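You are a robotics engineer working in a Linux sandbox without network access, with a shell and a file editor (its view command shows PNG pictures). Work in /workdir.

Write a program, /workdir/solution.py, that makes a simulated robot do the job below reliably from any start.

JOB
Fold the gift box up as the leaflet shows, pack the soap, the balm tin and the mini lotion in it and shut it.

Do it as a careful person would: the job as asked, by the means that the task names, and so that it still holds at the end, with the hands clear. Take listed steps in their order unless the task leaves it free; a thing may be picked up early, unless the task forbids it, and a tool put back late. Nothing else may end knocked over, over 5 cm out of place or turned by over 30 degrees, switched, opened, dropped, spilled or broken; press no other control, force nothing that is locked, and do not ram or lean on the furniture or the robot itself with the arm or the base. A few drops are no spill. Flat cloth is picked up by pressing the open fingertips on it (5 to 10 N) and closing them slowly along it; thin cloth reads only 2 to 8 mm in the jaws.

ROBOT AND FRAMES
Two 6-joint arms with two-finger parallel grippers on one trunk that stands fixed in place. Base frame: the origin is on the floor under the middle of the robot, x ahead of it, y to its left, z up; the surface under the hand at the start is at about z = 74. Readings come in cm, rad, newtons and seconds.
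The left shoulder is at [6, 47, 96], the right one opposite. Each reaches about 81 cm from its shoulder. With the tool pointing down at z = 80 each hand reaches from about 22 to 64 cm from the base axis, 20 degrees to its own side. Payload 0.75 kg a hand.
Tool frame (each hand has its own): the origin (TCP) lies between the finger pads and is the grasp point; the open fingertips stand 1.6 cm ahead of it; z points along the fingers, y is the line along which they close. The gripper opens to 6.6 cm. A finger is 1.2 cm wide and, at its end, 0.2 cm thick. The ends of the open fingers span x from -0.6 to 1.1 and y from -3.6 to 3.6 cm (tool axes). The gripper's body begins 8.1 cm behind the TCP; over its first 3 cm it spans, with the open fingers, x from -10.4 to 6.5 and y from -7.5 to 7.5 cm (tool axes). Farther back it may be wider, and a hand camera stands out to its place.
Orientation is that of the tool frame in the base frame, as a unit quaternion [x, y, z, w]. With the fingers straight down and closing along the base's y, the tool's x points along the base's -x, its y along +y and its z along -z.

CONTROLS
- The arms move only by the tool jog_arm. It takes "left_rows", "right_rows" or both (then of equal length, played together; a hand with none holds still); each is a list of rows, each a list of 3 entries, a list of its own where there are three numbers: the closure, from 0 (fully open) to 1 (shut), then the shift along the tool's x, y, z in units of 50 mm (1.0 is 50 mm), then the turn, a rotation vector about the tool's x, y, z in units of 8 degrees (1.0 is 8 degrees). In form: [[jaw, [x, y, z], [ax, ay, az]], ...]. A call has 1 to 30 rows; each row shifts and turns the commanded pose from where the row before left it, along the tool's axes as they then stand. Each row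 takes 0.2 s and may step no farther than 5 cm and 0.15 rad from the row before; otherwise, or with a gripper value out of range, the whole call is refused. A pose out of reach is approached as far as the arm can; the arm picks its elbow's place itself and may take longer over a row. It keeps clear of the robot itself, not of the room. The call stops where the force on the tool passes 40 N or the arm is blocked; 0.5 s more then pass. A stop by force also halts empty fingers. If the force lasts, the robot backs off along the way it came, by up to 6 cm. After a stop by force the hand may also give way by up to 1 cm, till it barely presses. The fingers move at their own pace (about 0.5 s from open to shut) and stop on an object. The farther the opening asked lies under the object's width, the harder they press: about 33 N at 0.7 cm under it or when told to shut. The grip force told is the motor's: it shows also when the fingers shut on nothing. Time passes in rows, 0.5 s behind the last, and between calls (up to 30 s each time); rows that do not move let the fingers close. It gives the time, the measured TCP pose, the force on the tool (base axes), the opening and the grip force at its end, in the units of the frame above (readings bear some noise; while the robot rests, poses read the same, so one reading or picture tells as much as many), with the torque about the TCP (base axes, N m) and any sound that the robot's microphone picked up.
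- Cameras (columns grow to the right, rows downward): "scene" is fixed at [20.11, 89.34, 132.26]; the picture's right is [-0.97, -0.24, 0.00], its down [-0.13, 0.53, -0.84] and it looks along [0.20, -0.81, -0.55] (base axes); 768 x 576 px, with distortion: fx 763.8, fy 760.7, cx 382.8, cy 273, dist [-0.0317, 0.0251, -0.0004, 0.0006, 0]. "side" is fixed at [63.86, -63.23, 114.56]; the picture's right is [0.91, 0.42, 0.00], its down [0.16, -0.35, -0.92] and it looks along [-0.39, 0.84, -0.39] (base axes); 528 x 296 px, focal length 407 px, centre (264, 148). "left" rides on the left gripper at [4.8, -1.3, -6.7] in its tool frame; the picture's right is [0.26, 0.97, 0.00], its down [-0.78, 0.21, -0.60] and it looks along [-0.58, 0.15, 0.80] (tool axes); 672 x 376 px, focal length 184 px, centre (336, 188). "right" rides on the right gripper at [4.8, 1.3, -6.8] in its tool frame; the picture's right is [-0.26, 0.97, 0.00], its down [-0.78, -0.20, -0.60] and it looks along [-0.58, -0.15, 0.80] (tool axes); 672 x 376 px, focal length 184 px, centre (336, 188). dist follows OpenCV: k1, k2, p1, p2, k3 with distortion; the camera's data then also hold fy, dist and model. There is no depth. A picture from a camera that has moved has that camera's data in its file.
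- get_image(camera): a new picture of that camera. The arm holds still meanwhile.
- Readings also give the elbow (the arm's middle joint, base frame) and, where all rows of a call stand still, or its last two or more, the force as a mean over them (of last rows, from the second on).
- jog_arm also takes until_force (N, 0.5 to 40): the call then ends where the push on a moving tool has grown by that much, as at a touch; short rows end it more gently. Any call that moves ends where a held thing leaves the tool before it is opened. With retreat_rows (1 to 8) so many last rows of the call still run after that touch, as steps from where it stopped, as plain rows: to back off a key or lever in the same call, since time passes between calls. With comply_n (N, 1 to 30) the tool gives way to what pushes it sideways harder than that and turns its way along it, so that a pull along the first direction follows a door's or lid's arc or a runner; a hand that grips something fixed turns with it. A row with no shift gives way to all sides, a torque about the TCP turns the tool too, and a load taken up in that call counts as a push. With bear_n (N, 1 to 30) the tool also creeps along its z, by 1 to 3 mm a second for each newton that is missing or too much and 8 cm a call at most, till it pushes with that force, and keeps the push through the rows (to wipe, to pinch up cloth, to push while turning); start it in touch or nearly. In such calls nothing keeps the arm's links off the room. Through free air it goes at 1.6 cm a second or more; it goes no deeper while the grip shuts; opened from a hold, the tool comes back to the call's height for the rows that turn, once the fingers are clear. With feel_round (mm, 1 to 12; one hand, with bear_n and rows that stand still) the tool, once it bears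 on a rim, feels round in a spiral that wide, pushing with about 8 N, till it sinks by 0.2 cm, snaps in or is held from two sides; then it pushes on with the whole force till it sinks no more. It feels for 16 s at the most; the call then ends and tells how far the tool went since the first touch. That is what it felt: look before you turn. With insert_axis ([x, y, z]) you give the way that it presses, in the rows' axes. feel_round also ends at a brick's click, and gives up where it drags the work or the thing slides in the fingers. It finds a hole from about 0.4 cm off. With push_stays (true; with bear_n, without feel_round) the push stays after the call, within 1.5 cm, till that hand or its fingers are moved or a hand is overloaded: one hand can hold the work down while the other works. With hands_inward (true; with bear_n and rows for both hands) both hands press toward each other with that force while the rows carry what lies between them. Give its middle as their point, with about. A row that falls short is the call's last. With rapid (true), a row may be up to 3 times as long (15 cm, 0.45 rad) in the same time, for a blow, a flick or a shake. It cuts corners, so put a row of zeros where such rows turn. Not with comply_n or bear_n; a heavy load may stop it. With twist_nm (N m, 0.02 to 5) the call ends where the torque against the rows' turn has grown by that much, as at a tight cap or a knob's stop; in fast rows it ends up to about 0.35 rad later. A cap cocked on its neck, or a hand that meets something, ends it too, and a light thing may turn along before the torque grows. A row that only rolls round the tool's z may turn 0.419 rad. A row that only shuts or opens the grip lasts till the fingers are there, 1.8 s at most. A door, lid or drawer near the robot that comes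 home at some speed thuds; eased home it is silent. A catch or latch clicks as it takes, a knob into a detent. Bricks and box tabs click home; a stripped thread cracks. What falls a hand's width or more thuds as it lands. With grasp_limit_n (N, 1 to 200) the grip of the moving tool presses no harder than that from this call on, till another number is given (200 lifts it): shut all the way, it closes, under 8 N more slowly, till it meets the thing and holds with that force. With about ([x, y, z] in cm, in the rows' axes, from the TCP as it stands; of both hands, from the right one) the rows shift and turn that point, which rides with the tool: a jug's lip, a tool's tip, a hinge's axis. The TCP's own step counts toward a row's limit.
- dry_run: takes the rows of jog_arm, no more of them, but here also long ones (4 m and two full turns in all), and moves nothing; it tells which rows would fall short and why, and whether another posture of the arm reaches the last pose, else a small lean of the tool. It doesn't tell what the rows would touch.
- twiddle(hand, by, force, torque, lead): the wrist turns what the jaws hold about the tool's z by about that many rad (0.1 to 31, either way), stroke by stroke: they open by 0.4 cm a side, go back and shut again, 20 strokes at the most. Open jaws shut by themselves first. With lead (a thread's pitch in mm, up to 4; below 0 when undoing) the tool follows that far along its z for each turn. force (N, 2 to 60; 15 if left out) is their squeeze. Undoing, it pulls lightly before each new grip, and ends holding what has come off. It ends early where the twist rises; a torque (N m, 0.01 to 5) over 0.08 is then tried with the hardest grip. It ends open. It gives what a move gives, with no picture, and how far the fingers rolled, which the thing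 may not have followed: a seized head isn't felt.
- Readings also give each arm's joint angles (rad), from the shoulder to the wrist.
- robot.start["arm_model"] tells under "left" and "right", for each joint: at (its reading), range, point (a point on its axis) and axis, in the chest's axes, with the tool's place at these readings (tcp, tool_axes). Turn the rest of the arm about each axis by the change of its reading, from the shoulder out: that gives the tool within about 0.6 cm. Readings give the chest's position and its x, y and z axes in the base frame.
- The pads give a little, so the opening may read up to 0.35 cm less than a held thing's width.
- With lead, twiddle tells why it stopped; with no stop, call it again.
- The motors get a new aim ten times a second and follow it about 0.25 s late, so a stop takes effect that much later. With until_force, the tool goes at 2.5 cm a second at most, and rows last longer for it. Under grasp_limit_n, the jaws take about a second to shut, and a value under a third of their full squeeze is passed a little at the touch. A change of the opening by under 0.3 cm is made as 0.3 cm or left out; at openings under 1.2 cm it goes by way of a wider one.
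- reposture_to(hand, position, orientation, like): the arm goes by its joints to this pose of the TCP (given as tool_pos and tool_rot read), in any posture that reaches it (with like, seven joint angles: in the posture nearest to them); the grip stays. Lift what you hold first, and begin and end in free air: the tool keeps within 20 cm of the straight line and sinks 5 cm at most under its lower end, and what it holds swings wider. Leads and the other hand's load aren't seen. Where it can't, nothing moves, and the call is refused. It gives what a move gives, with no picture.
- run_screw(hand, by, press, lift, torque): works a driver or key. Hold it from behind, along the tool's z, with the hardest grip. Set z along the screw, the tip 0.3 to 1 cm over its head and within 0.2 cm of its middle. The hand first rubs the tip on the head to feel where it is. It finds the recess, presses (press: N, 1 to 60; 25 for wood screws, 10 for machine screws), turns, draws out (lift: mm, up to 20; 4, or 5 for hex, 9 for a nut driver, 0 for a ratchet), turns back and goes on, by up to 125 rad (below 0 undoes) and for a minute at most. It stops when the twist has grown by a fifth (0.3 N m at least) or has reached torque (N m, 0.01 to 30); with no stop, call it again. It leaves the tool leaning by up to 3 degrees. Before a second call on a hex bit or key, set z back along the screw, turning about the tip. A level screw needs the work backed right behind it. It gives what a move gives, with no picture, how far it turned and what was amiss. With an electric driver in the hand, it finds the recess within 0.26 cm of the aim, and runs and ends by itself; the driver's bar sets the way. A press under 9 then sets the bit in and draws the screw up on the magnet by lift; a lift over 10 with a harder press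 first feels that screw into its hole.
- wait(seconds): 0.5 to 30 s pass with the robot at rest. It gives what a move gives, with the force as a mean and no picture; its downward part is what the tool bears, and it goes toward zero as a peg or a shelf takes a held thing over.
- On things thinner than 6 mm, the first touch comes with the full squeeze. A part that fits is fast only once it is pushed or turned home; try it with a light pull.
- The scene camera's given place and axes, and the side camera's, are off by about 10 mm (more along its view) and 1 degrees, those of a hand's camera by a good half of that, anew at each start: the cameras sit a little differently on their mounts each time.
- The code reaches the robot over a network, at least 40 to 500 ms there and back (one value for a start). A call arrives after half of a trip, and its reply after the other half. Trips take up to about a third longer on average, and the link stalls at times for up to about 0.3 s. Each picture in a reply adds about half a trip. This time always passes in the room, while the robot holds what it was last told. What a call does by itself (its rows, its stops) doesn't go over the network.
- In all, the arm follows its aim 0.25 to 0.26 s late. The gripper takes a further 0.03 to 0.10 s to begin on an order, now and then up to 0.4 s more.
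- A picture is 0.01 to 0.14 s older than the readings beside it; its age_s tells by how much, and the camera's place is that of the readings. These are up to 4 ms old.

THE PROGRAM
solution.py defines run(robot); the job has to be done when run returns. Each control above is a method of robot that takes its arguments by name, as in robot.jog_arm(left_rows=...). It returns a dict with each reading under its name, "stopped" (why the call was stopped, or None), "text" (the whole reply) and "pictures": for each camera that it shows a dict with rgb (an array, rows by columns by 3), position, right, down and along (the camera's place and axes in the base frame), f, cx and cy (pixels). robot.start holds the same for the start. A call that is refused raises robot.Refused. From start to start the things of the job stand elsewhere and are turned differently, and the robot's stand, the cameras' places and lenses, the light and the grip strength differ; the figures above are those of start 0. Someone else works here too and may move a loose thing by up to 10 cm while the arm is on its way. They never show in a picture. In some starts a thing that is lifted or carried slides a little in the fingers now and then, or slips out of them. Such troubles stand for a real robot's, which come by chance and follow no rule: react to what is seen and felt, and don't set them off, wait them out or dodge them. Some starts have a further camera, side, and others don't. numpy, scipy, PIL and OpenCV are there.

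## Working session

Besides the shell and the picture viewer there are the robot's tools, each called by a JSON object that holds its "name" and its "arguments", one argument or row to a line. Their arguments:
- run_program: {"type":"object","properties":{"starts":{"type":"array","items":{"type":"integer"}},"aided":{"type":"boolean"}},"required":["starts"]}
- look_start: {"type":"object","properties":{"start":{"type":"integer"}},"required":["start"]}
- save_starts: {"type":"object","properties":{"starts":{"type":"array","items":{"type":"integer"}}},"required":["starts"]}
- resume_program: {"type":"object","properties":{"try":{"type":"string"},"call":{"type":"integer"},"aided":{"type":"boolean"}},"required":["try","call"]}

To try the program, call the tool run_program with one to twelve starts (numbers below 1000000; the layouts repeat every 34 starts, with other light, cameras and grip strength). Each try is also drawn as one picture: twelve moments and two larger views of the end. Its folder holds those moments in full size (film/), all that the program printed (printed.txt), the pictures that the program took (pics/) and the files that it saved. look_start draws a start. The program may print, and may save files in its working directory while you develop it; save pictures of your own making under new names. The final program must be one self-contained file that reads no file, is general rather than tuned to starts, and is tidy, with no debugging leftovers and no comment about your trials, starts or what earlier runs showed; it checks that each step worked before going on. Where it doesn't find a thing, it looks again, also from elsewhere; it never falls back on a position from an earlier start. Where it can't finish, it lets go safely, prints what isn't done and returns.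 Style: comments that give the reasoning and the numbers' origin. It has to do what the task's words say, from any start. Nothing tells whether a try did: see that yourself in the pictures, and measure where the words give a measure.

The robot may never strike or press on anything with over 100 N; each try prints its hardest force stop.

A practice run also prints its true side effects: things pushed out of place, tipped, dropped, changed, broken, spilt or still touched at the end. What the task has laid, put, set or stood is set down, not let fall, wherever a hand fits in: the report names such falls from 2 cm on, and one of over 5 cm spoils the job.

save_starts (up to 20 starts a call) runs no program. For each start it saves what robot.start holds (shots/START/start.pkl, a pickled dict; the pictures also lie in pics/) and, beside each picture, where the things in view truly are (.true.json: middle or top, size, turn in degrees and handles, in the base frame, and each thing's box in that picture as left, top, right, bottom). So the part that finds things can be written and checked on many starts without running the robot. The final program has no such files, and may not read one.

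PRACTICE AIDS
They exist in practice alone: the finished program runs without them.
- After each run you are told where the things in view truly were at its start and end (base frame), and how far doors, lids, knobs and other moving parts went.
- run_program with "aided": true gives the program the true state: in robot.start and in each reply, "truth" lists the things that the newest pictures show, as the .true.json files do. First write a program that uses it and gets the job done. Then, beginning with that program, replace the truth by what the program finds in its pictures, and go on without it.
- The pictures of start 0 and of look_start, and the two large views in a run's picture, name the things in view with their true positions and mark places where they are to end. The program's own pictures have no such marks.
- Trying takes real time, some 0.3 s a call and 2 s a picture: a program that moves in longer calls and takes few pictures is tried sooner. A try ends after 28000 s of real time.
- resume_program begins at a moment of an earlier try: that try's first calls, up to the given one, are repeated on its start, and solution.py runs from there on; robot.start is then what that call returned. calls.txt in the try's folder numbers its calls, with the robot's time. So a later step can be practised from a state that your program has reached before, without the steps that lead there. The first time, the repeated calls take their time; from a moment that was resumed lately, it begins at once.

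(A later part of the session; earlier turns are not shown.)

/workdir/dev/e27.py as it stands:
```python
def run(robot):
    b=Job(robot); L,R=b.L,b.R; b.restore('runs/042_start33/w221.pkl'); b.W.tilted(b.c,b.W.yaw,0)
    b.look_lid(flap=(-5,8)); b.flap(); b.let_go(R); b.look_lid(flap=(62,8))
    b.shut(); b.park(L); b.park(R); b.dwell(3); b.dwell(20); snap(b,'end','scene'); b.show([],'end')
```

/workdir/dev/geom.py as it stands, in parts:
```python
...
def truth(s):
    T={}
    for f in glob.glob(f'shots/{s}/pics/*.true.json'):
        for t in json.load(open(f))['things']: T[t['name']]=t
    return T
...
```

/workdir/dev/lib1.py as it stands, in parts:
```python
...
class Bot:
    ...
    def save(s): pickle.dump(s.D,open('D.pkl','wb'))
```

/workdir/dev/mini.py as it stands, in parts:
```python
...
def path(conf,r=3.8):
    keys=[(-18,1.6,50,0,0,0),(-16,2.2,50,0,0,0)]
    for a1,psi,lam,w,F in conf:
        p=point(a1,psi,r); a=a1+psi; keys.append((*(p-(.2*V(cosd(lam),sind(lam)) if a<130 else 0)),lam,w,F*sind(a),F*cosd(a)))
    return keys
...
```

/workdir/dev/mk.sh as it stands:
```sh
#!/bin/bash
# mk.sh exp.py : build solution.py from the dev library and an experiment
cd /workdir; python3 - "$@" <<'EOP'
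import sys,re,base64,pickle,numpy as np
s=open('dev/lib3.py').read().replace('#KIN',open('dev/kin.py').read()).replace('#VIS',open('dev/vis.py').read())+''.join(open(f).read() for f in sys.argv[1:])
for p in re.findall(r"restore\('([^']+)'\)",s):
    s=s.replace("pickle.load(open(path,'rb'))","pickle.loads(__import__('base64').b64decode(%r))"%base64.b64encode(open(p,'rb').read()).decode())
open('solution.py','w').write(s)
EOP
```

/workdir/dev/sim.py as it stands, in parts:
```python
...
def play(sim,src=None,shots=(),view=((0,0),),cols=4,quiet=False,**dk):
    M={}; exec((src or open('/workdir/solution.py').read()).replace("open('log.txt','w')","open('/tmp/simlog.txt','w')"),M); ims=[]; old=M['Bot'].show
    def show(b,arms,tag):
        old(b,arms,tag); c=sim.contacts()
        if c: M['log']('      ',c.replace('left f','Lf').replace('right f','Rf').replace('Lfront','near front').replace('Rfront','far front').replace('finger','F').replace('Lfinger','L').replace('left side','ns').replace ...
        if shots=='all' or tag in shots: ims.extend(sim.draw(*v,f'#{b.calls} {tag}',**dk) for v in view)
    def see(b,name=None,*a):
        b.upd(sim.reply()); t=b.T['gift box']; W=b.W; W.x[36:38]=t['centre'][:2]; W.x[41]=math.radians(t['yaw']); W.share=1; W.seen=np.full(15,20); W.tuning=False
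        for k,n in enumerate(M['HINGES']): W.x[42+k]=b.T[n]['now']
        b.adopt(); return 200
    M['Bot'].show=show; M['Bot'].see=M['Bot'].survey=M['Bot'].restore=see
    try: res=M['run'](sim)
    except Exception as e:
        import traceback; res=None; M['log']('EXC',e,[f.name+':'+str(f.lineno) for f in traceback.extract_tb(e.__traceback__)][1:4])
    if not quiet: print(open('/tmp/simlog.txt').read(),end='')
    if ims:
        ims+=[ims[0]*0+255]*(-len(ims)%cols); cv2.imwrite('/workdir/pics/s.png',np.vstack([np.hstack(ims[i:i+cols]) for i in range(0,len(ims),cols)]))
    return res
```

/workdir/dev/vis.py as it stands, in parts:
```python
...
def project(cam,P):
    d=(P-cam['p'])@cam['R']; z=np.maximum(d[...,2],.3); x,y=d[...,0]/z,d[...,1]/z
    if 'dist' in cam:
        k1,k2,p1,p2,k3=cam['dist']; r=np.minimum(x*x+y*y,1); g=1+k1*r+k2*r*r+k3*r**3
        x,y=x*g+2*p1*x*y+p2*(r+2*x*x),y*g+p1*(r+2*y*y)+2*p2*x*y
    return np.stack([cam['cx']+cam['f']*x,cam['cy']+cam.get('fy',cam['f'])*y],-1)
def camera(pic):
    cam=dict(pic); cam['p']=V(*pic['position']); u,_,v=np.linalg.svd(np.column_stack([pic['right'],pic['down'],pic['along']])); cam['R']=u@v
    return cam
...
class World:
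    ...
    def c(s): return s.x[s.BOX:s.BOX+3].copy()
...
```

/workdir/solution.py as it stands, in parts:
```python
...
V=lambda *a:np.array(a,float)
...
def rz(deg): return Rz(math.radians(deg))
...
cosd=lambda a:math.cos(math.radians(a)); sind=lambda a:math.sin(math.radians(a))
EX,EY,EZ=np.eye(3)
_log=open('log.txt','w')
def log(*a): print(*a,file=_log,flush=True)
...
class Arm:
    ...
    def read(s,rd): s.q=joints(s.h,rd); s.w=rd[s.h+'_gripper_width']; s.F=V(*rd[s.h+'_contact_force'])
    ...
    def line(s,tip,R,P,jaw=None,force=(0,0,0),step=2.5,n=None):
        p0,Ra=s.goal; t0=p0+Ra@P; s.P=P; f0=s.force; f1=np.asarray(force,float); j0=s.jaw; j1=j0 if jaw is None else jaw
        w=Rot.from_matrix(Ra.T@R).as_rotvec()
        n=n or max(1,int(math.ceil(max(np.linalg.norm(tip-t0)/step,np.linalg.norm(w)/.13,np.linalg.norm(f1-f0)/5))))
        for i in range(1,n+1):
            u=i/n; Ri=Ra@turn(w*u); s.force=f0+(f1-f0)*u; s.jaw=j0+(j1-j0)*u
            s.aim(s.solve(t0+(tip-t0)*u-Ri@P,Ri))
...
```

{"name": "resume_program", "arguments": {
  "try": "runs/042_start33",
  "call": 221,
  "aided": true
}}

```text
start 33: the program ran to its end; ended at 608 s after 37 calls; force stops 0; side effects: none; picture: runs/044_start33/film.png
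truly, at the start (base frame, cm): gift box middle [36.6, 10.9, 74.1], turned -13.0 degrees; soap middle [41.5, -20.7, 75.9], turned 107.0 degrees; gift box inside top [36.7, 11.1, 74.3], turned -13.0 degrees; balm tin middle [50.0, -18.1, 75.8], turned 91.0 degrees; mini lotion middle [58.8, -17.5, 75.9], turned -174.0 degrees; gift box front wall middle [34.5, 1.8, 74.1], turned to -0.0 degrees (shut 90.0, open 0.0); gift box left side middle [25.9, 13.5, 74.1], turned to 0.0 degrees (shut 90.0, open 0.0); gift box wall top middle [33.8, -0.8, 74.1], turned to -0.0 degrees (shut 90.0, open 0.0); gift box back wall middle [38.8, 20.0, 74.1], turned to -0.0 degrees (shut 90.0, open 0.0); gift box left front ear middle [23.7, 4.2, 74.1], turned to -0.0 degrees (shut 90.0, open 0.0); gift box inner wall middle [33.2, -3.5, 74.1], turned to 0.0 degrees (shut 90.0, open 0.0); gift box left back ear middle [28.0, 22.5, 74.1], turned to 0.0 degrees (shut 90.0, open 0.0); gift box right side middle [47.4, 8.4, 74.1], turned to 0.0 degrees (shut 90.0, open 0.0); gift box right front ear middle [45.2, -0.9, 74.1], turned to -0.0 degrees (shut 90.0, open 0.0); gift box right back ear middle [49.5, 17.4, 74.1], turned to 0.0 degrees (shut 90.0, open 0.0); gift box lid middle [40.8, 28.5, 74.1], turned to -0.0 degrees (shut 90.0, open 0.0)
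truly, at the end (base frame, cm): gift box middle [40.3, 14.2, 74.1], turned 5.0 degrees; soap middle [41.5, -20.7, 75.9], turned 107.0 degrees; gift box inside top [40.3, 14.3, 74.3], turned 5.0 degrees; balm tin middle [50.0, -18.1, 75.8], turned 91.0 degrees; mini lotion middle [58.8, -17.5, 75.9], turned -174.0 degrees; gift box left back ear middle [33.8, 20.2, 76.6], turned to 89.7 degrees (shut 90.0, open 0.0); gift box back wall middle [39.7, 21.2, 76.6], turned to 87.6 degrees (shut 90.0, open 0.0); parts board middle [50.2, -19.1, 74.4], turned 101.0 degrees; gift box right back ear middle [45.7, 21.3, 76.6], turned to 89.8 degrees (shut 90.0, open 0.0); gift box lid middle [40.3, 14.9, 78.6], turned to 95.4 degrees (shut 90.0, open 0.0); gift box left lid wing middle [32.1, 13.9, 76.8], turned to 88.3 degrees (shut 90.0, open 0.0); gift box left side middle [31.7, 13.4, 76.6], turned to 89.7 degrees (shut 90.0, open 0.0); gift box wall top middle [41.0, 7.6, 79.0], turned to 79.4 degrees (shut 90.0, open 0.0); gift box right lid wing middle [48.5, 15.5, 76.8], turned to 87.8 degrees (shut 90.0, open 0.0); gift box right side middle [49.0, 15.0, 76.6], turned to 89.7 degrees (shut 90.0, open 0.0); gift box front wall middle [41.0, 7.3, 76.6], turned to 89.5 degrees (shut 90.0, open 0.0)
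truly, parts that move: gift box front wall turns from 90 (shut) to 0 (open) degrees: -0 at the start, -0 to 90.6 on the way, 89.5 at the end; gift box left side turns from 90 (shut) to 0 (open) degrees: 0 at the start, 0 to 89.7 on the way, 89.7 at the end; gift box wall top turns from 90 (shut) to 0 (open) degrees: -0 at the start, -0 to 80.5 on the way, 79.4 at the end; gift box back wall turns from 90 (shut) to 0 (open) degrees: -0 at the start, -0 to 90.5 on the way, 87.6 at the end; gift box left front ear turns from 90 (shut) to 0 (open) degrees: -0 at the start, -0 to 90.2 on the way, 89.6 at the end; gift box inner wall turns from 90 (shut) to 0 (open) degrees: 0 at the start, 0 to 100.6 on the way, 99.6 at the end; gift box left back ear turns from 90 (shut) to 0 (open) degrees: 0 at the start, 0 to 91.8 on the way, 89.7 at the end; gift box right side turns from 90 (shut) to 0 (open) degrees: 0 at the start, 0 to 89.7 on the way, 89.7 at the end
```

```bash
cd /workdir; dev/lg
```

```text
#224 see left n189 0.99 bw=37 gw=91 nw=90 f=-7 | 0.0,-0.2,-0.3 T2 bw=36 fbe=86 ffe=90? gw=86? f=-10 iw=100 l=4? nbe=86 nw=88 wt=80
#225 see scene n226 0.90 bw=36 gw=91 nw=90 f=-9 | -0.1,-0.0,-0.4 T2 bw=36 fbe=86 ffe=90? gw=86? f=-10 iw=100 l=4? nbe=86 nw=88 wt=80
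#229 grip l 1.9,22.3,11.0 e -0.1,-0.2,-0.2 F 0,-1,-0 | -0.1,-0.0,-0.4 T2 bw=36? fbe=86? ffe=90? gw=86 f=-10 nbe=86 nw=88 
#230 turn l 1.7,19.8,11.3 e -0.3,-0.0,-0.1 F -2,2,1 | -0.4,-0.0,-0.4 T1 bw=36 fbe=86? ffe=90? fs=89? gw=86 f=107 nbe=86 nw=88 
#231 dwell | -0.4,-0.0,-0.4 T1 bw=36 fbe=86? ffe=90? fs=89? gw=86 f=107 nbe=86 nw=88 
#232 rest l 1.3,19.8,20.7 e -0.3,0.0,-0.3 F -0,1,-1 w2.3 | -0.4,0.1,-0.4 T1 bw=38 fbe=86? ffe=90? gw=86 f=59 nbe=86 nw=88? 
#233 free r -7.8,-6.8,8.9 e 0.0,0.0,-0.1 F 1,1,-2 w2.7 | -0.4,0.1,-0.4 bw=38? fbe=86? ffe=90? gw=86 f=59 nbe=86 nw=88 
#235 see left n226 0.99 bw=40 gw=91 nw=90 f=62 | 0.0,-0.1,-0.0 bw=38? fbe=86? ffe=90? gw=86 f=59 iw=100 nbe=86 nw=88 wt=79
#236 see scene n232 0.90 bw=39 gw=90 nw=90 f=61 | -0.0,0.0,-0.0 bw=38? fbe=86? ffe=90? gw=86 f=59 iw=100 nbe=86 nw=88 wt=79
#239 behind l 0.1,20.9,8.8 e 0.1,-0.0,0.0 F -0,0,1 | -0.0,0.0,-0.0 bw=39 fbe=86? ffe=90? fs=89? gw=86 f=59 nbe=86 nw=88 
#242 hold r 0.1,-6.8,5.1 e 0.1,-0.2,0.1 F -4,-6,26 | -0.0,0.0,-0.0 bw=39? fbe=86? ffe=90? gw=86 f=59 nbe=86 nw=88 
#243 over l -0.3,2.7,8.1 e -0.3,-0.2,-0.1 F -2,2,6 r 0.1,-6.7,4.9 e 0.1,-0.1,-0.0 F -5,-7,27 | -0.0,0.1,-0.0 bw=90 ffe=90? fs=89? gw=86 f=58 l=53 ns=89? nw=88 
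#244 clear r -0.1,-9.8,6.7 e -0.1,0.2,-0.3 F 3,3,-3 | 0.1,0.1,-0.0 bw=90 ffe=90? fs=89? gw=86 f=58 l=54 ns=89? nw=88 
#245 lower l -0.3,2.3,7.1 e -0.3,-0.1,-0.2 F -2,0,3 r -0.2,-10.8,10.6 e -0.2,0.2,-0.4 F 3,4,-2 | 0.1,0.1,-0.0 bw=90 ffe=90? fs=89? gw=87 f=58 l=66 nfe=90? nw=88 
#246 front r -0.1,-7.5,10.0 e -0.1,0.0,0.2 F -3,-4,1 | 0.1,0.1,-0.0 bw=90 ffe=90? fs=89? gw=87 f=58 l=66 ns=89? nw=88 
#247 tuck l -0.2,2.3,7.0 e -0.2,-0.1,-0.3 F -1,5,1 r 0.2,-5.0,8.0 e 0.2,0.0,0.3 F -2,-9,4 | 0.1,0.2,-0.0 bw=85 ffe=90? fs=89? gw=87 f=91 l=75 ns=89? nw=88 
#248 in l -0.1,2.1,6.3 e -0.1,0.0,-0.1 F -4,7,5 r 0.1,-5.2,7.0 e 0.1,0.2,0.3 F 0,-4,2 | 0.2,0.3,-0.0 bw=86 ffe=90? fs=89? gw=87 f=93 l=81 ns=89? nw=88 
#249 free l -0.1,1.9,6.2 e -0.1,-0.1,-0.1 F -1,1,5 r -0.1,-3.6,9.1 e -0.1,-0.2,0.1 F -4,-3,0 | 0.2,0.1,-0.0 bw=86 ffe=90? fs=89? gw=87 f=93 l=81 ns=89? nw=88 
#251 shut l -0.1,3.2,8.1 e -0.1,0.2,0.3 F 3,-1,-2 r -0.3,-4.5,4.4 e -0.3,-0.2,-0.6 F -0,0,8 | 0.2,0.1,-0.0 bw=89 ffe=90? fs=89? gw=87? f=86 l=94 nw=88 
#252 dwell | 0.2,0.1,-0.0 bw=89 ffe=90? fs=89? gw=87? f=86 l=94 nw=88 
#253 off l 0.0,5.9,14.1 e 0.0,0.1,0.1 F -0,-0,-2 r -0.2,-3.9,11.8 e -0.1,0.0,-0.2 F 0,0,-2 | 0.2,0.1,-0.0 bw=88 ffe=90? fs=89? gw=87? f=84 l=95 nw=88 
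#256 dwell | 0.2,0.1,-0.0 bw=88 ffe=90? gw=88 f=84? fw=90? iw=100? l=95 nw=88 
#257 dwell | 0.2,0.1,-0.0 bw=88 ffe=90? gw=88 f=84? fw=90? iw=100? l=95 nw=88 
#258 end | 0.2,0.1,-0.0 bw=88 ffe=90? gw=88 f=84? fw=90? iw=100? l=95 nw=88 
```

View /workdir/runs/044_start33/film.png

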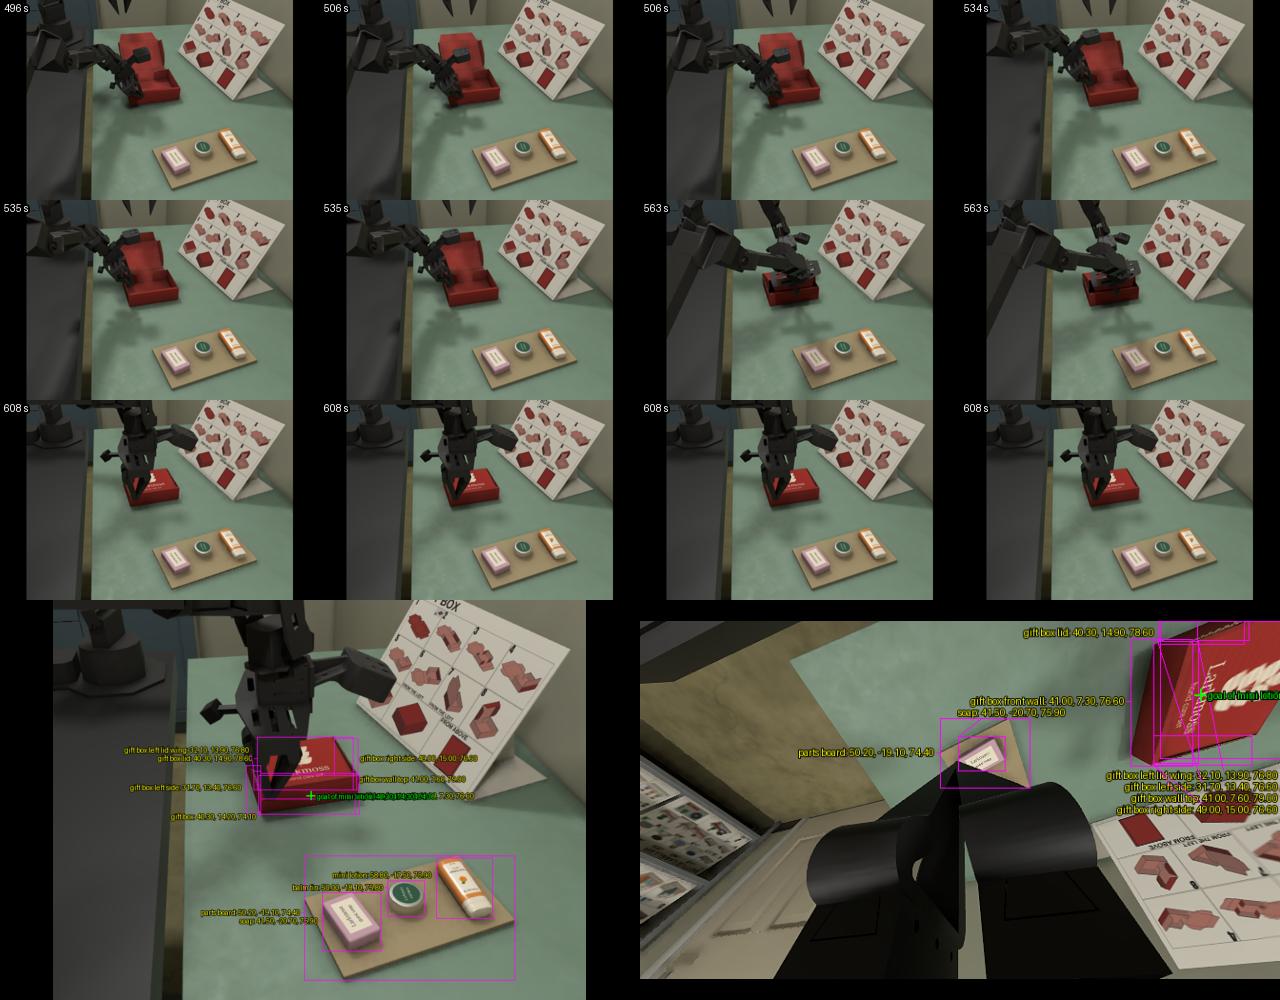

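```bash
cd /workdir; cat dev/a8.py; python3 - <<'E'
import sys; sys.path.insert(0,'dev')
from geom import truth
import numpy as np
for s in range(34):
    T=truth(s); print(s,' '.join(f"{n[-4:]}({T[n]['centre'][0]:.0f},{T[n]['centre'][1]:.0f},{T[n]['yaw']:.0f})" if n in T else n+'?' for n in('parts board','soap','balm tin','mini lotion')))
print(T['soap'],T['balm tin'],T['mini lotion'],T['parts board'])
E
```

```text
import sys; sys.path.insert(0,'dev')
from geom import *
tiles=[]
for s in range(34):
    T=truth(s); d=pickle.load(open(f'shots/{s}/start.pkl','rb')); cam=d['pictures']['scene']
    xx,yy=np.mgrid[80:8:-.4,60:-45:-.4]; uv=proj(cam,np.stack([xx,yy,0*xx+74],-1)).astype(np.float32)
    im=cv2.remap(cam['rgb'][...,::-1].copy(),uv[...,0],uv[...,1],cv2.INTER_LINEAR); b,g,r=im.astype(float).transpose(2,0,1)
    green=(g>r*1.08)&(g>b*1.0)&(g>50); col=green[:,60:230].sum(1); k=np.flatnonzero(col>12).max(); edge=xx[k,0]
    L=T.get('leaflet',{'centre':[0,0],'yaw':0}); c=T['gift box']
    f=lambda n:'%3.0f,%3.0f,%4.0f'%(*T[n]['centre'][:2],T[n]['yaw']) if n in T else '?'
    print('%2d edge %4.1f box %s leaf %s soap %s tin %s lot %s'%(s,edge,f('gift box'),f('leaflet'),f('soap'),f('balm tin'),f('mini lotion')))
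    cv2.line(im,(0,k),(20,k),(0,255,255)); cv2.putText(im,str(s),(2,14),0,.5,(255,255,255)); tiles.append(im)
tiles+=[tiles[0]*0]*2
cv2.imwrite('pics/lay.png',np.vstack([np.hstack(tiles[i:i+6]) for i in range(0,36,6)]))
0 oard(41,-11,-106) soap(50,-14,-100)  tin(41,-12,-116) tion(33,-9,-21)
1 oard(43,-16,-108) soap(51,-18,-102)  tin(42,-16,-118) tion(34,-13,-23)
2 oard(45,-10,-34) soap(50,-3,-28)  tin(46,-11,-44) tion(40,-17,51)
3 oard(44,-13,2) soap(44,-4,8)  tin(45,-13,-8) tion(45,-22,87)
4 oard(38,-17,117) soap(30,-21,123)  tin(38,-16,107) tion(46,-13,-158)
5 oard(50,-26,-172) soap(51,-34,-166)  tin(48,-26,178) tion(48,-17,-87)
6 parts board? soap(40,-24,122)  tin(48,-19,106) tion(56,-16,-159)
7 oard(47,-22,143) soap(42,-29,149)  tin(46,-22,133) tion(52,-15,-132)
8 oard(50,-13,84) soap(42,-12,90)  tin(51,-12,74) tion(59,-14,169)
9 parts board? soap(57,-18,-138)  tin(51,-11,-154) tion(46,-4,-59)
10 oard(44,-10,129) soap(37,-16,135)  tin(43,-10,119) tion(50,-5,-146)
11 oard(45,-18,-63) soap(53,-14,-57)  tin(46,-19,-73) tion(38,-22,22)
12 oard(44,-19,-67) soap(52,-16,-61)  tin(44,-20,-77) tion(36,-22,18)
13 parts board? soap(36,-30,105)  tin(44,-27,89) tion(53,-27,-176)
14 oard(39,-26,-124) soap(46,-31,-118)  tin(39,-26,-134) tion(32,-21,-39)
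15 oard(35,-25,8) soap(34,-16,14)  tin(36,-25,-2) tion(36,-34,93)
16 oard(38,-19,-95) soap(47,-20,-89)  tin(38,-20,-105) tion(29,-18,-10)
17 oard(45,-16,159) soap(42,-25,165)  tin(44,-16,149) tion(48,-8,-116)
18 oard(45,-23,-11) soap(47,-14,-5)  tin(46,-23,-21) tion(43,-31,74)
19 parts board? soap(64,-18,-59)  tin(56,-22,-75) tion(48,-25,20)
20 oard(40,-19,117) soap(33,-23,123)  tin(40,-18,107) tion(48,-15,-158)
21 oard(40,-12,131) soap(33,-18,137)  tin(39,-11,121) tion(46,-6,-144)
22 parts board? soap(43,-24,116)  tin(51,-20,100) tion(59,-18,-165)
23 oard(38,-10,-47) soap(45,-4,-41)  tin(39,-10,-57) tion(32,-16,38)
24 oard(46,-15,-118) soap(54,-19,-112)  tin(45,-16,-128) tion(38,-11,-33)
25 parts board? soap(64,-20,-121)  tin(56,-15,-137) tion(49,-9,-42)
26 oard(42,-16,96) soap(33,-17,102)  tin(42,-15,86) tion(51,-15,-179)
27 parts board? soap(45,-34,-177)  tin(44,-25,167) tion(46,-16,-98)
28 oard(55,-19,69) soap(47,-16,75)  tin(56,-18,59) tion(63,-23,154)
29 parts board? soap(45,-12,117)  tin(53,-7,101) tion(61,-5,-164)
30 oard(51,-20,4) soap(50,-12,10)  tin(52,-20,-6) tion(51,-29,89)
31 parts board? soap(41,-24,111)  tin(49,-21,95) tion(58,-20,-170)
32 parts board? soap(34,-14,97)  tin(42,-13,81) tion(51,-14,176)
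33 parts board? soap(42,-21,107)  tin(50,-18,91) tion(59,-18,-174)Traceback (most recent call last):
  File "<stdin>", line 6, in <module>
KeyError: 'parts board'
```

View /workdir/pics/lay.png

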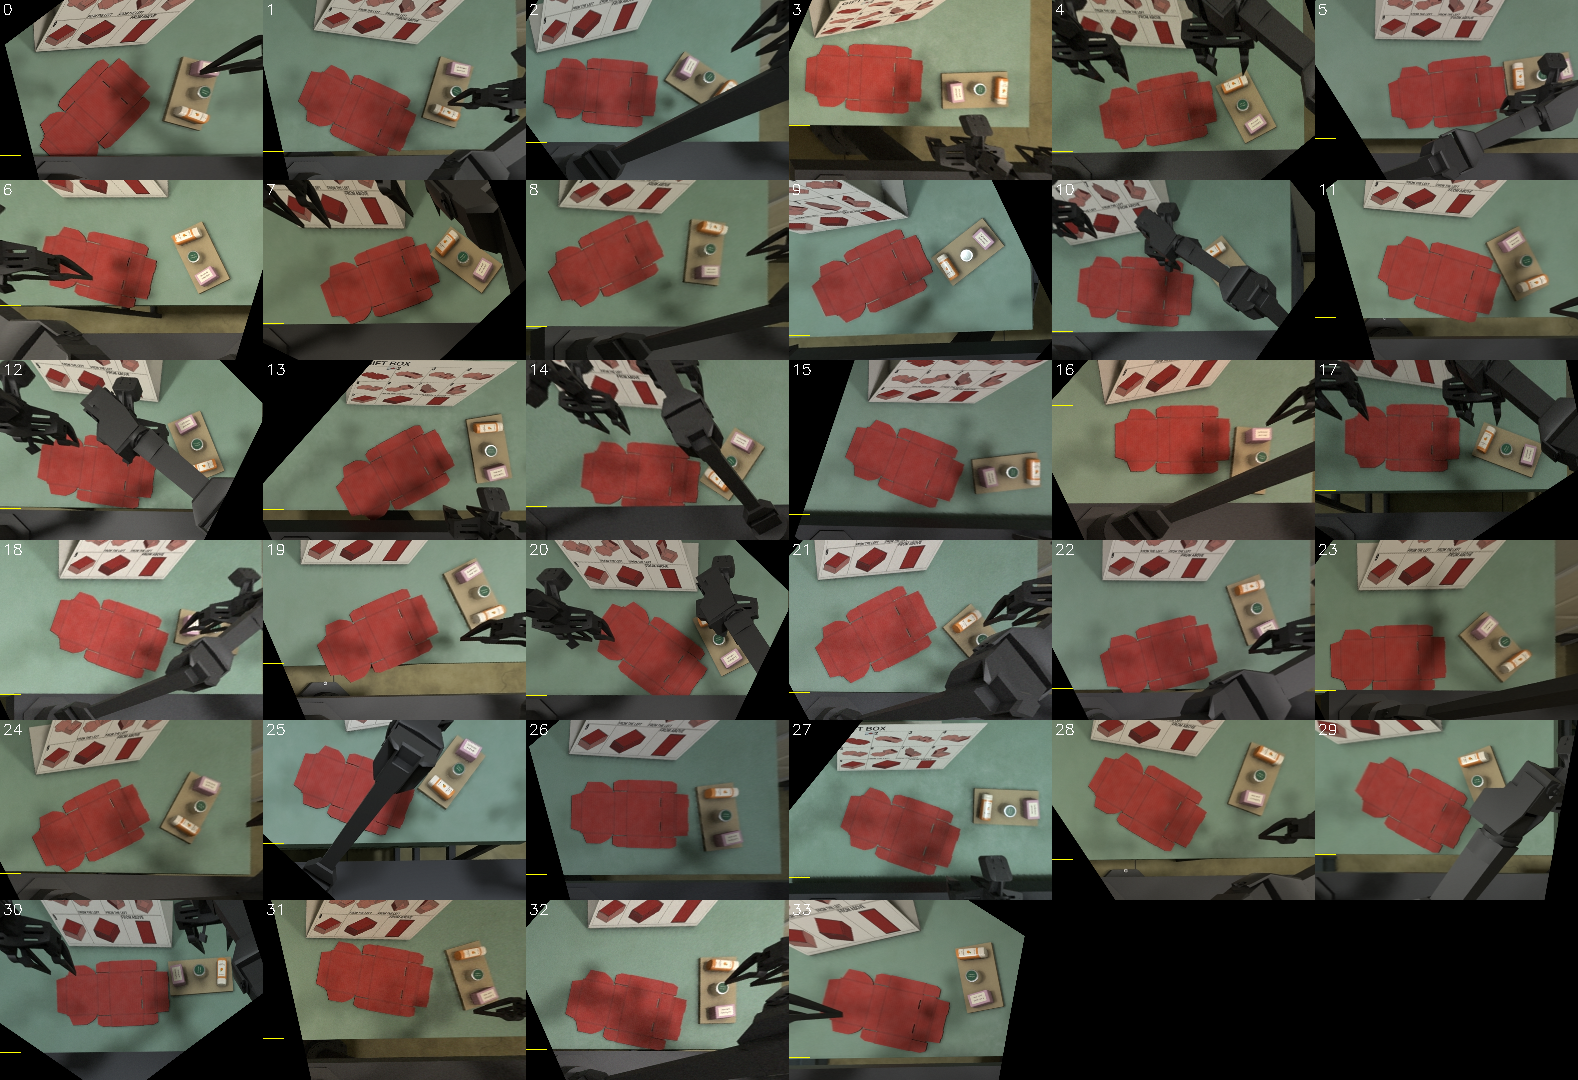

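```bash
cd /workdir; cat dev/geom.py | head -30; ls shots/0 shots/0/pics; python3 - <<'E'
import json,cv2,numpy as np,glob
tiles=[]
for cam in('right','scene'):
  for s in range(34):
    f=glob.glob(f'shots/{s}/pics/*{cam}.true.json')[0]; T=json.load(open(f)); T=T['things'] if isinstance(T,dict) and 'things' in T else T
    if s==0 and cam=='right': print(str(T)[:900])
    B=np.array([t['box'] for t in T if t['name'] in('soap','balm tin','mini lotion') and 'box' in t])
    if len(B)<3: continue
    im=cv2.imread(f.replace('.true.json','.png')); c=((B[:,:2].min(0)+B[:,2:].max(0))/2); r=(B[:,2:].max(0)-B[:,:2].min(0)).max()*.6
    t=cv2.resize(cv2.getRectSubPix(im,(int(2*r),int(1.5*r)),tuple(map(float,c))),(260,195),interpolation=cv2.INTER_CUBIC); cv2.putText(t,f'{s}{cam[0]}',(2,14),0,.5,(255,255,255)); tiles.append(t)
print(len(tiles)); tiles=tiles[:18]+tiles[-18:]
cv2.imwrite('pics/s.png',np.vstack([np.hstack(tiles[i:i+6]) for i in range(0,36,6)]))
E
```

```text
import json,glob,pickle,numpy as np,cv2,collections
np.set_printoptions(precision=2,suppress=True)
def truth(s):
    T={}
    for f in glob.glob(f'shots/{s}/pics/*.true.json'):
        for t in json.load(open(f))['things']: T[t['name']]=t
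    return T
def proj(c,P):
    d=P-c['position']; x=d@c['right']; y=d@c['down']; z=d@c['along']; x=x/z;y=y/z
    if 'dist' in c:
        k1,k2,p1,p2,k3=c['dist']; r=x*x+y*y; g=1+k1*r+k2*r*r+k3*r**3
        x,y=x*g+2*p1*x*y+p2*(r+2*x*x),y*g+p1*(r+2*y*y)+2*p2*x*y
    return np.stack([c['cx']+c['f']*x,c['cy']+c.get('fy',c['f'])*y],-1)
if __name__=='__main__':
  A=collections.defaultdict(list); ims={}
  for s in range(34):
    T=truth(s); b=T['gift box']; a=np.radians(b['yaw']); R=np.array([[np.cos(a),-np.sin(a),0],[np.sin(a),np.cos(a),0],[0,0,1]]); c=np.array(b['centre']); c[2]=74
    for n,t in T.items():
        if 'pivot' in t: A[n].append(np.r_[(np.array(t['pivot'])-c)@R,(np.array(t['centre'])-c)@R,np.array(t['axis'])@R,t['shut_open'], (np.array(t['handles'][0])-c)@R if 'handles' in t else []])
        if n=='leaflet': print(s,'leaflet in box frame',(np.array(t['centre'])-c)@R,t['yaw']-b['yaw'])
    d=pickle.load(open(f'shots/{s}/start.pkl','rb')); cam=d['pictures']['scene']
    yy,xx=np.mgrid[32:-20:-0.04,-16:16:0.04]
    P=np.stack([xx,yy,0*xx+.25],-1)@R.T+c
    uv=proj(cam,P).astype(np.float32)
    ims[s]=cv2.remap(cam['rgb'][...,::-1].copy(),uv[...,0],uv[...,1],cv2.INTER_CUBIC)
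  for n,v in A.items(): print(n,len(v),np.mean(v,0))
  red=lambda im:cv2.GaussianBlur(((im[...,2].astype(np.float32)-im[...,1])/(im.astype(np.float32).sum(2)+20)).clip(0,.25),(0,0),3)
  ref=red(ims[33]); Ws=[];out=[]
  for s in [33,0,3,7,9,11,15,19,21,22,26,27,28,30,24,13,4,17,31]:
    W=np.eye(3,dtype=np.float32)
shots/0:
pics
start.pkl

shots/0/pics:
000_left.json
000_left.png
000_left.true.json
000_right.json
000_right.png
000_right.true.json
000_scene.json
000_scene.png
000_scene.true.json
000_side.json
000_side.png
000_side.true.json
[{'name': 'gift box', 'centre': [37.6, 21.3, 74.1], 'size': [17.3, 13.8, 0.3], 'yaw': 46.0, 'tilt': 0, 'foot_top_z': [74.0, 74.3], 'box': [485, 0, 664, 141]}, {'name': 'soap', 'centre': [49.8, -13.6, 75.9], 'size': [7.5, 4.8, 2.2], 'yaw': -100.0, 'tilt': 0, 'foot_top_z': [74.8, 77.0], 'box': [323, 175, 362, 201]}, {'name': 'gift box inside', 'top': [37.5, 21.4, 74.3], 'size': [14.6, 10.1], 'yaw': 46.0}, {'name': 'balm tin', 'centre': [41.1, -12.2, 75.8], 'size': [4.9, 4.9, 2.0], 'yaw': -116.0, 'tilt': 0, 'foot_top_z': [74.8, 76.8], 'box': [326, 132, 355, 162]}, {'name': 'mini lotion', 'centre': [32.9, -8.8, 75.9], 'size': [3.8, 10.1, 2.2], 'yaw': -21.0, 'tilt': 0, 'foot_top_z': [74.7, 77.0], 'box': [315, 69, 390, 108]}, {'name': 'parts board', 'centre': [41.4, -11.2, 74.4], 'size': [14.0, 25.6, 0.8], 'yaw': -106.0, 'tilt': 0, 'foot_top_z': [74.0, 74.8], 'box': [302, 51, 406, 201]}, {'nam
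63
```

View /workdir/pics/s.png

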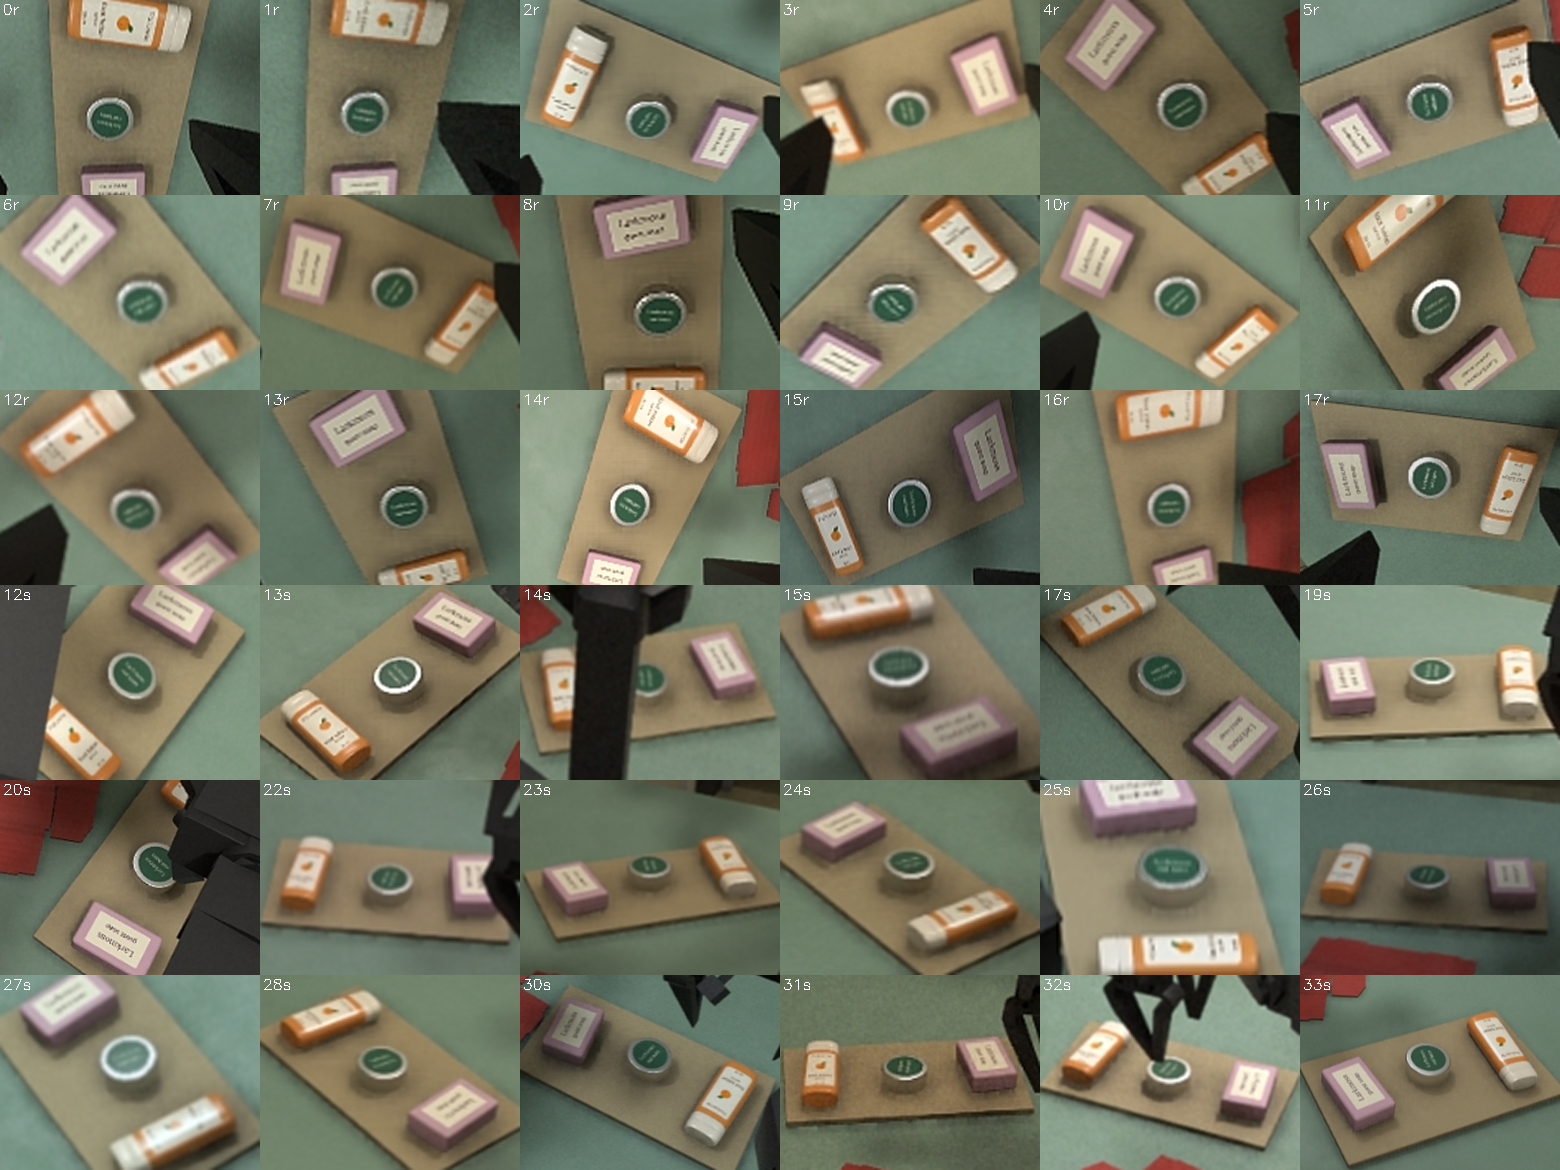

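```bash
cd /workdir; cat > dev/goods.py <<'E'
GOODS={'mini lotion':((10.1,3.8,2.2),[(-5,3.3,3.5,(205,105,30)),(3.3,5,3.2,(205,200,185)),(-4.1,2.4,2.3,(215,210,190)),(-1.1,-.1,1,(215,130,40))]),
       'soap':((7.5,4.8,2.2),[(-3.7,3.7,4.7,(185,130,165)),(-2.9,2.9,3.4,(205,195,170))]),
       'balm tin':((4.9,4.9,2.),[(-2.35,2.35,0,(170,175,165)),(-1.8,1.8,0,(35,85,60))])}
def tints(rgb):
    r,g,b=np.moveaxis(np.log(rgb.astype(np.float32)+12),-1,0)
    return np.dstack([(r+g+b)/3,(r-g)*2,(b-g)*2])
def drawing(name,yaw,step):
    n=int(GOODS[name][0][0]*.56/step); g=(np.arange(3*(2*n+1))-3*n-1)*step/3; x,y=np.meshgrid(g,g)
    u,v=x*cosd(yaw)+y*sind(yaw),y*cosd(yaw)-x*sind(yaw); rgb=np.zeros((*x.shape,3),np.float32)
    for a,b,w,colour in GOODS[name][1]: rgb[(u>a)&(u<b)&(abs(v)<w/2) if w else np.hypot(u,v)<b]=colour
    mask=cv2.resize((rgb[...,0]>0).astype(np.float32),None,fx=1/3,fy=1/3,interpolation=cv2.INTER_AREA)
    return tints(cv2.resize(rgb,None,fx=1/3,fy=1/3,interpolation=cv2.INTER_AREA)/np.maximum(mask,.01)[...,None]),(mask>.6).astype(np.float32)
def match(cam,name,centre,span,step,yaws):
    pad=int((span+6)/step); g=np.arange(-pad,pad+1)*step; G=centre+np.stack([*np.meshgrid(g,g),np.zeros((len(g),len(g)))],-1)
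    uv=project(cam,G).astype(np.float32); top=tints(cv2.remap(cam['rgb'],uv[...,0],uv[...,1],cv2.INTER_LINEAR)); best=(-9,)
    for yaw in yaws:
        T,mask=drawing(name,yaw,step); w=mask/mask.sum(); mean=(T*w[...,None]).sum((0,1)); T=T-mean
        level=cv2.filter2D(top,-1,w); spread=(cv2.filter2D(top*top,-1,w)-level**2).sum(2)
        dot=sum(cv2.filter2D(top[...,k],-1,T[...,k]*w) for k in range(3)); own=(T*T*w[...,None]).sum()
        score=dot/np.sqrt(own*(np.maximum(spread,0)+own*.05))-.6*((level-mean)[...,1:]**2).sum(2)
        score[np.abs(G-centre).max(-1)>span]=-9; k=np.unravel_index(score.argmax(),score.shape)
        if score[k]>best[0]: best=(score[k],G[k],yaw)
    return best
def find_good(cam,name,centre,span):
    """score, middle of the top face and direction of the long axis"""
    full={'mini lotion':360,'soap':180,'balm tin':1}[name]
    _,p,yaw=match(cam,name,centre,span,.3,range(0,full,10))
    return match(cam,name,p,.6,.1,yaw+np.arange(-7.5,8,1.5)*(full>1))
E
sed -i "s|.replace('#VIS',open('dev/vis.py').read())|.replace('#VIS',open('dev/vis.py').read()+open('dev/goods.py').read())|" dev/mk.sh; dev/mk.sh dev/p7.py dev/e27.py
cat > /tmp/g1.py <<'E'
import sys,json,time; src=open('/workdir/solution.py').read().replace("open('log.txt','w')","open('/tmp/l.txt','w')"); exec(src)
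crops={n:[] for n in GOODS}; t0=time.time(); out={n:[] for n in GOODS}
for s in range(34):
    st=pickle.load(open(f'/workdir/shots/{s}/start.pkl','rb'))
    for c in('scene','right'):
        cam=camera(st['pictures'][c]); T={t['name']:t for t in json.load(open(f'/workdir/shots/{s}/pics/000_{c}.true.json'))['things']}
        for n in GOODS:
            sc,p,yaw=find_good(cam,n,V(46,-16,74.8+GOODS[n][0][2]),26)
            if n not in T: out[n].append(f'{s}{c[0]}:({sc:.2f})'); continue
            uv=project(cam,p); b=T[n]['box']; ok=b[0]<uv[0]<b[2] and b[1]<uv[1]<b[3]
            if not ok or sc<.7: out[n].append(f'{s}{c[0]}:{sc:.2f}'+('' if ok else '!'))
            if ok and sc>.7:
                g=np.arange(-60,61)*.1; G=p+np.stack([*np.meshgrid(g,g),np.zeros((121,121))],-1)@rz(yaw).T; uv=project(cam,G).astype(np.float32)
                crops[n].append((cv2.remap(cam['rgb'],uv[...,0],uv[...,1],cv2.INTER_CUBIC),sc,(yaw-T[n]['yaw']+45)%90-45))
for n in GOODS: print(n,len(crops[n]),np.percentile([c[1] for c in crops[n]],[10,50,90]),np.std([c[2] for c in crops[n]]),' '.join(out[n]))
print(time.time()-t0)
M=[np.mean([c[0] for c in crops[n]],0) for n in GOODS]; np.save('/tmp/M.npy',M)
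im=cv2.resize(np.hstack(M),None,fx=4,fy=4,interpolation=cv2.INTER_CUBIC).clip(0,255).astype(np.uint8)
for k in range(3):
    for i in range(-6,7): cv2.line(im,(k*484+242+i*40,0),(k*484+242+i*40,12),(255,255,255)); cv2.line(im,(k*484,242+i*40),(k*484+12,242+i*40),(255,255,255))
cv2.imwrite('/workdir/pics/s.png',im[...,::-1])
E
python3 /tmp/g1.py
```

```text
Traceback (most recent call last):
  File "/tmp/g1.py", line 10, in <module>
    uv=project(cam,p); b=T[n]['box']; ok=b[0]<uv[0]<b[2] and b[1]<uv[1]<b[3]
                         ~~~~^^^^^^^
KeyError: 'box'
```

View /workdir/pics/s.png

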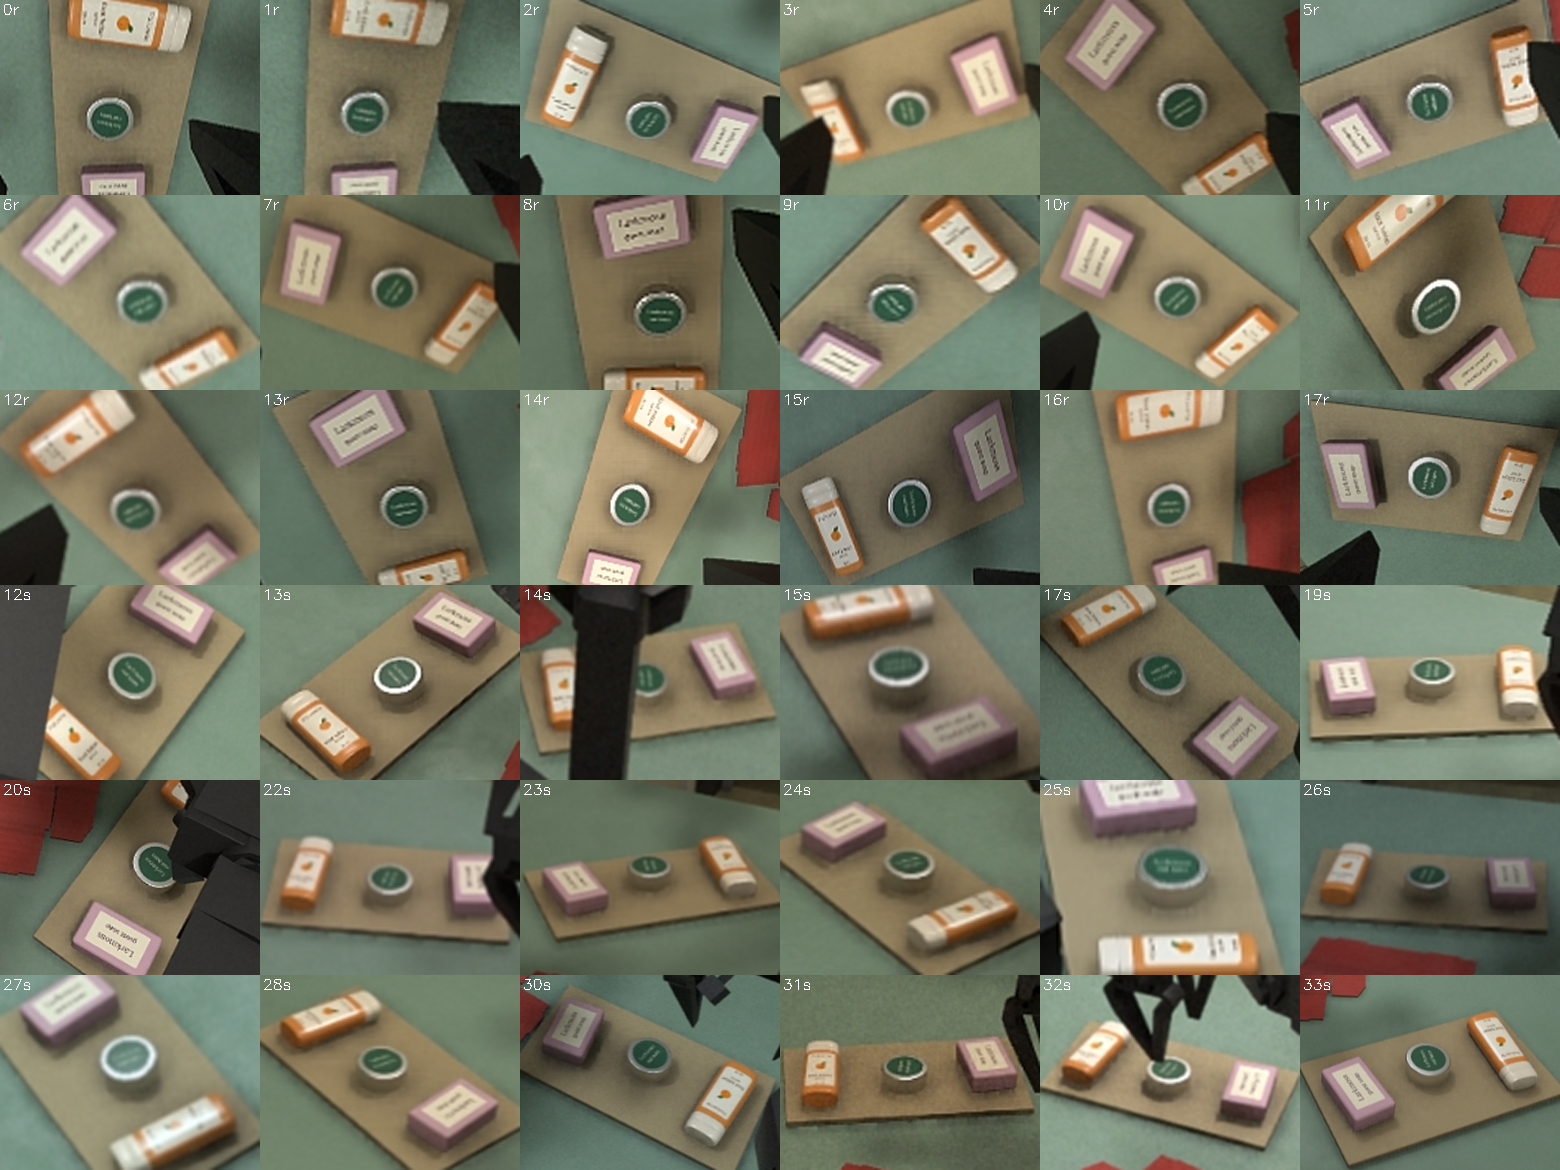

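```bash
cd /workdir; sed -i "s/if n not in T: out/if 'box' not in T.get(n,{}): out/" /tmp/g1.py; python3 /tmp/g1.py
```

```text
Traceback (most recent call last):
  File "/tmp/g1.py", line 15, in <module>
    for n in GOODS: print(n,len(crops[n]),np.percentile([c[1] for c in crops[n]],[10,50,90]),np.std([c[2] for c in crops[n]]),' '.join(out[n]))
                                          ~~~~~~~~~~~~~^^^^^^^^^^^^^^^^^^^^^^^^^^^^^^^^^^^^^
IndexError: index -1 is out of bounds for axis 0 with size 0
```

```bash
cd /workdir; sed -i "s/sc>.7/sc>.45/; s/sc<.7/sc<.55/; s/for s in range(34):/for s in range(0,34,int(sys.argv[1])):/; s/^for n in GOODS: print(n,len/print(out)\nfor n in GOODS: print(n,len/" /tmp/g1.py; python3 /tmp/g1.py 4 2>&1 | cut -c1-900 | head
```

```text
{'mini lotion': ['0s:0.32', '0r:0.36', '4s:0.44', '4r:0.39', '8s:0.34', '8r:0.42', '12s:0.24', '12r:0.29', '16s:(0.14)', '16r:0.37', '20s:0.07!', '20r:-0.03!', '24s:0.33', '24r:0.41', '28s:0.40', '28r:0.32', '32s:0.25', '32r:0.28'], 'soap': ['0s:0.21!', '0r:0.50', '8s:0.46', '20r:0.40', '24s:0.50'], 'balm tin': ['8s:0.53', '16s:0.42', '20s:0.47', '24s:0.52', '24r:0.51', '32s:0.36']}
Traceback (most recent call last):
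  File "/tmp/g1.py", line 16, in <module>
    for n in GOODS: print(n,len(crops[n]),np.percentile([c[1] for c in crops[n]],[10,50,90]),np.std([c[2] for c in crops[n]]),' '.join(out[n]))
                                          ~~~~~~~~~~~~~^^^^^^^^^^^^^^^^^^^^^^^^^^^^^^^^^^^^^
```

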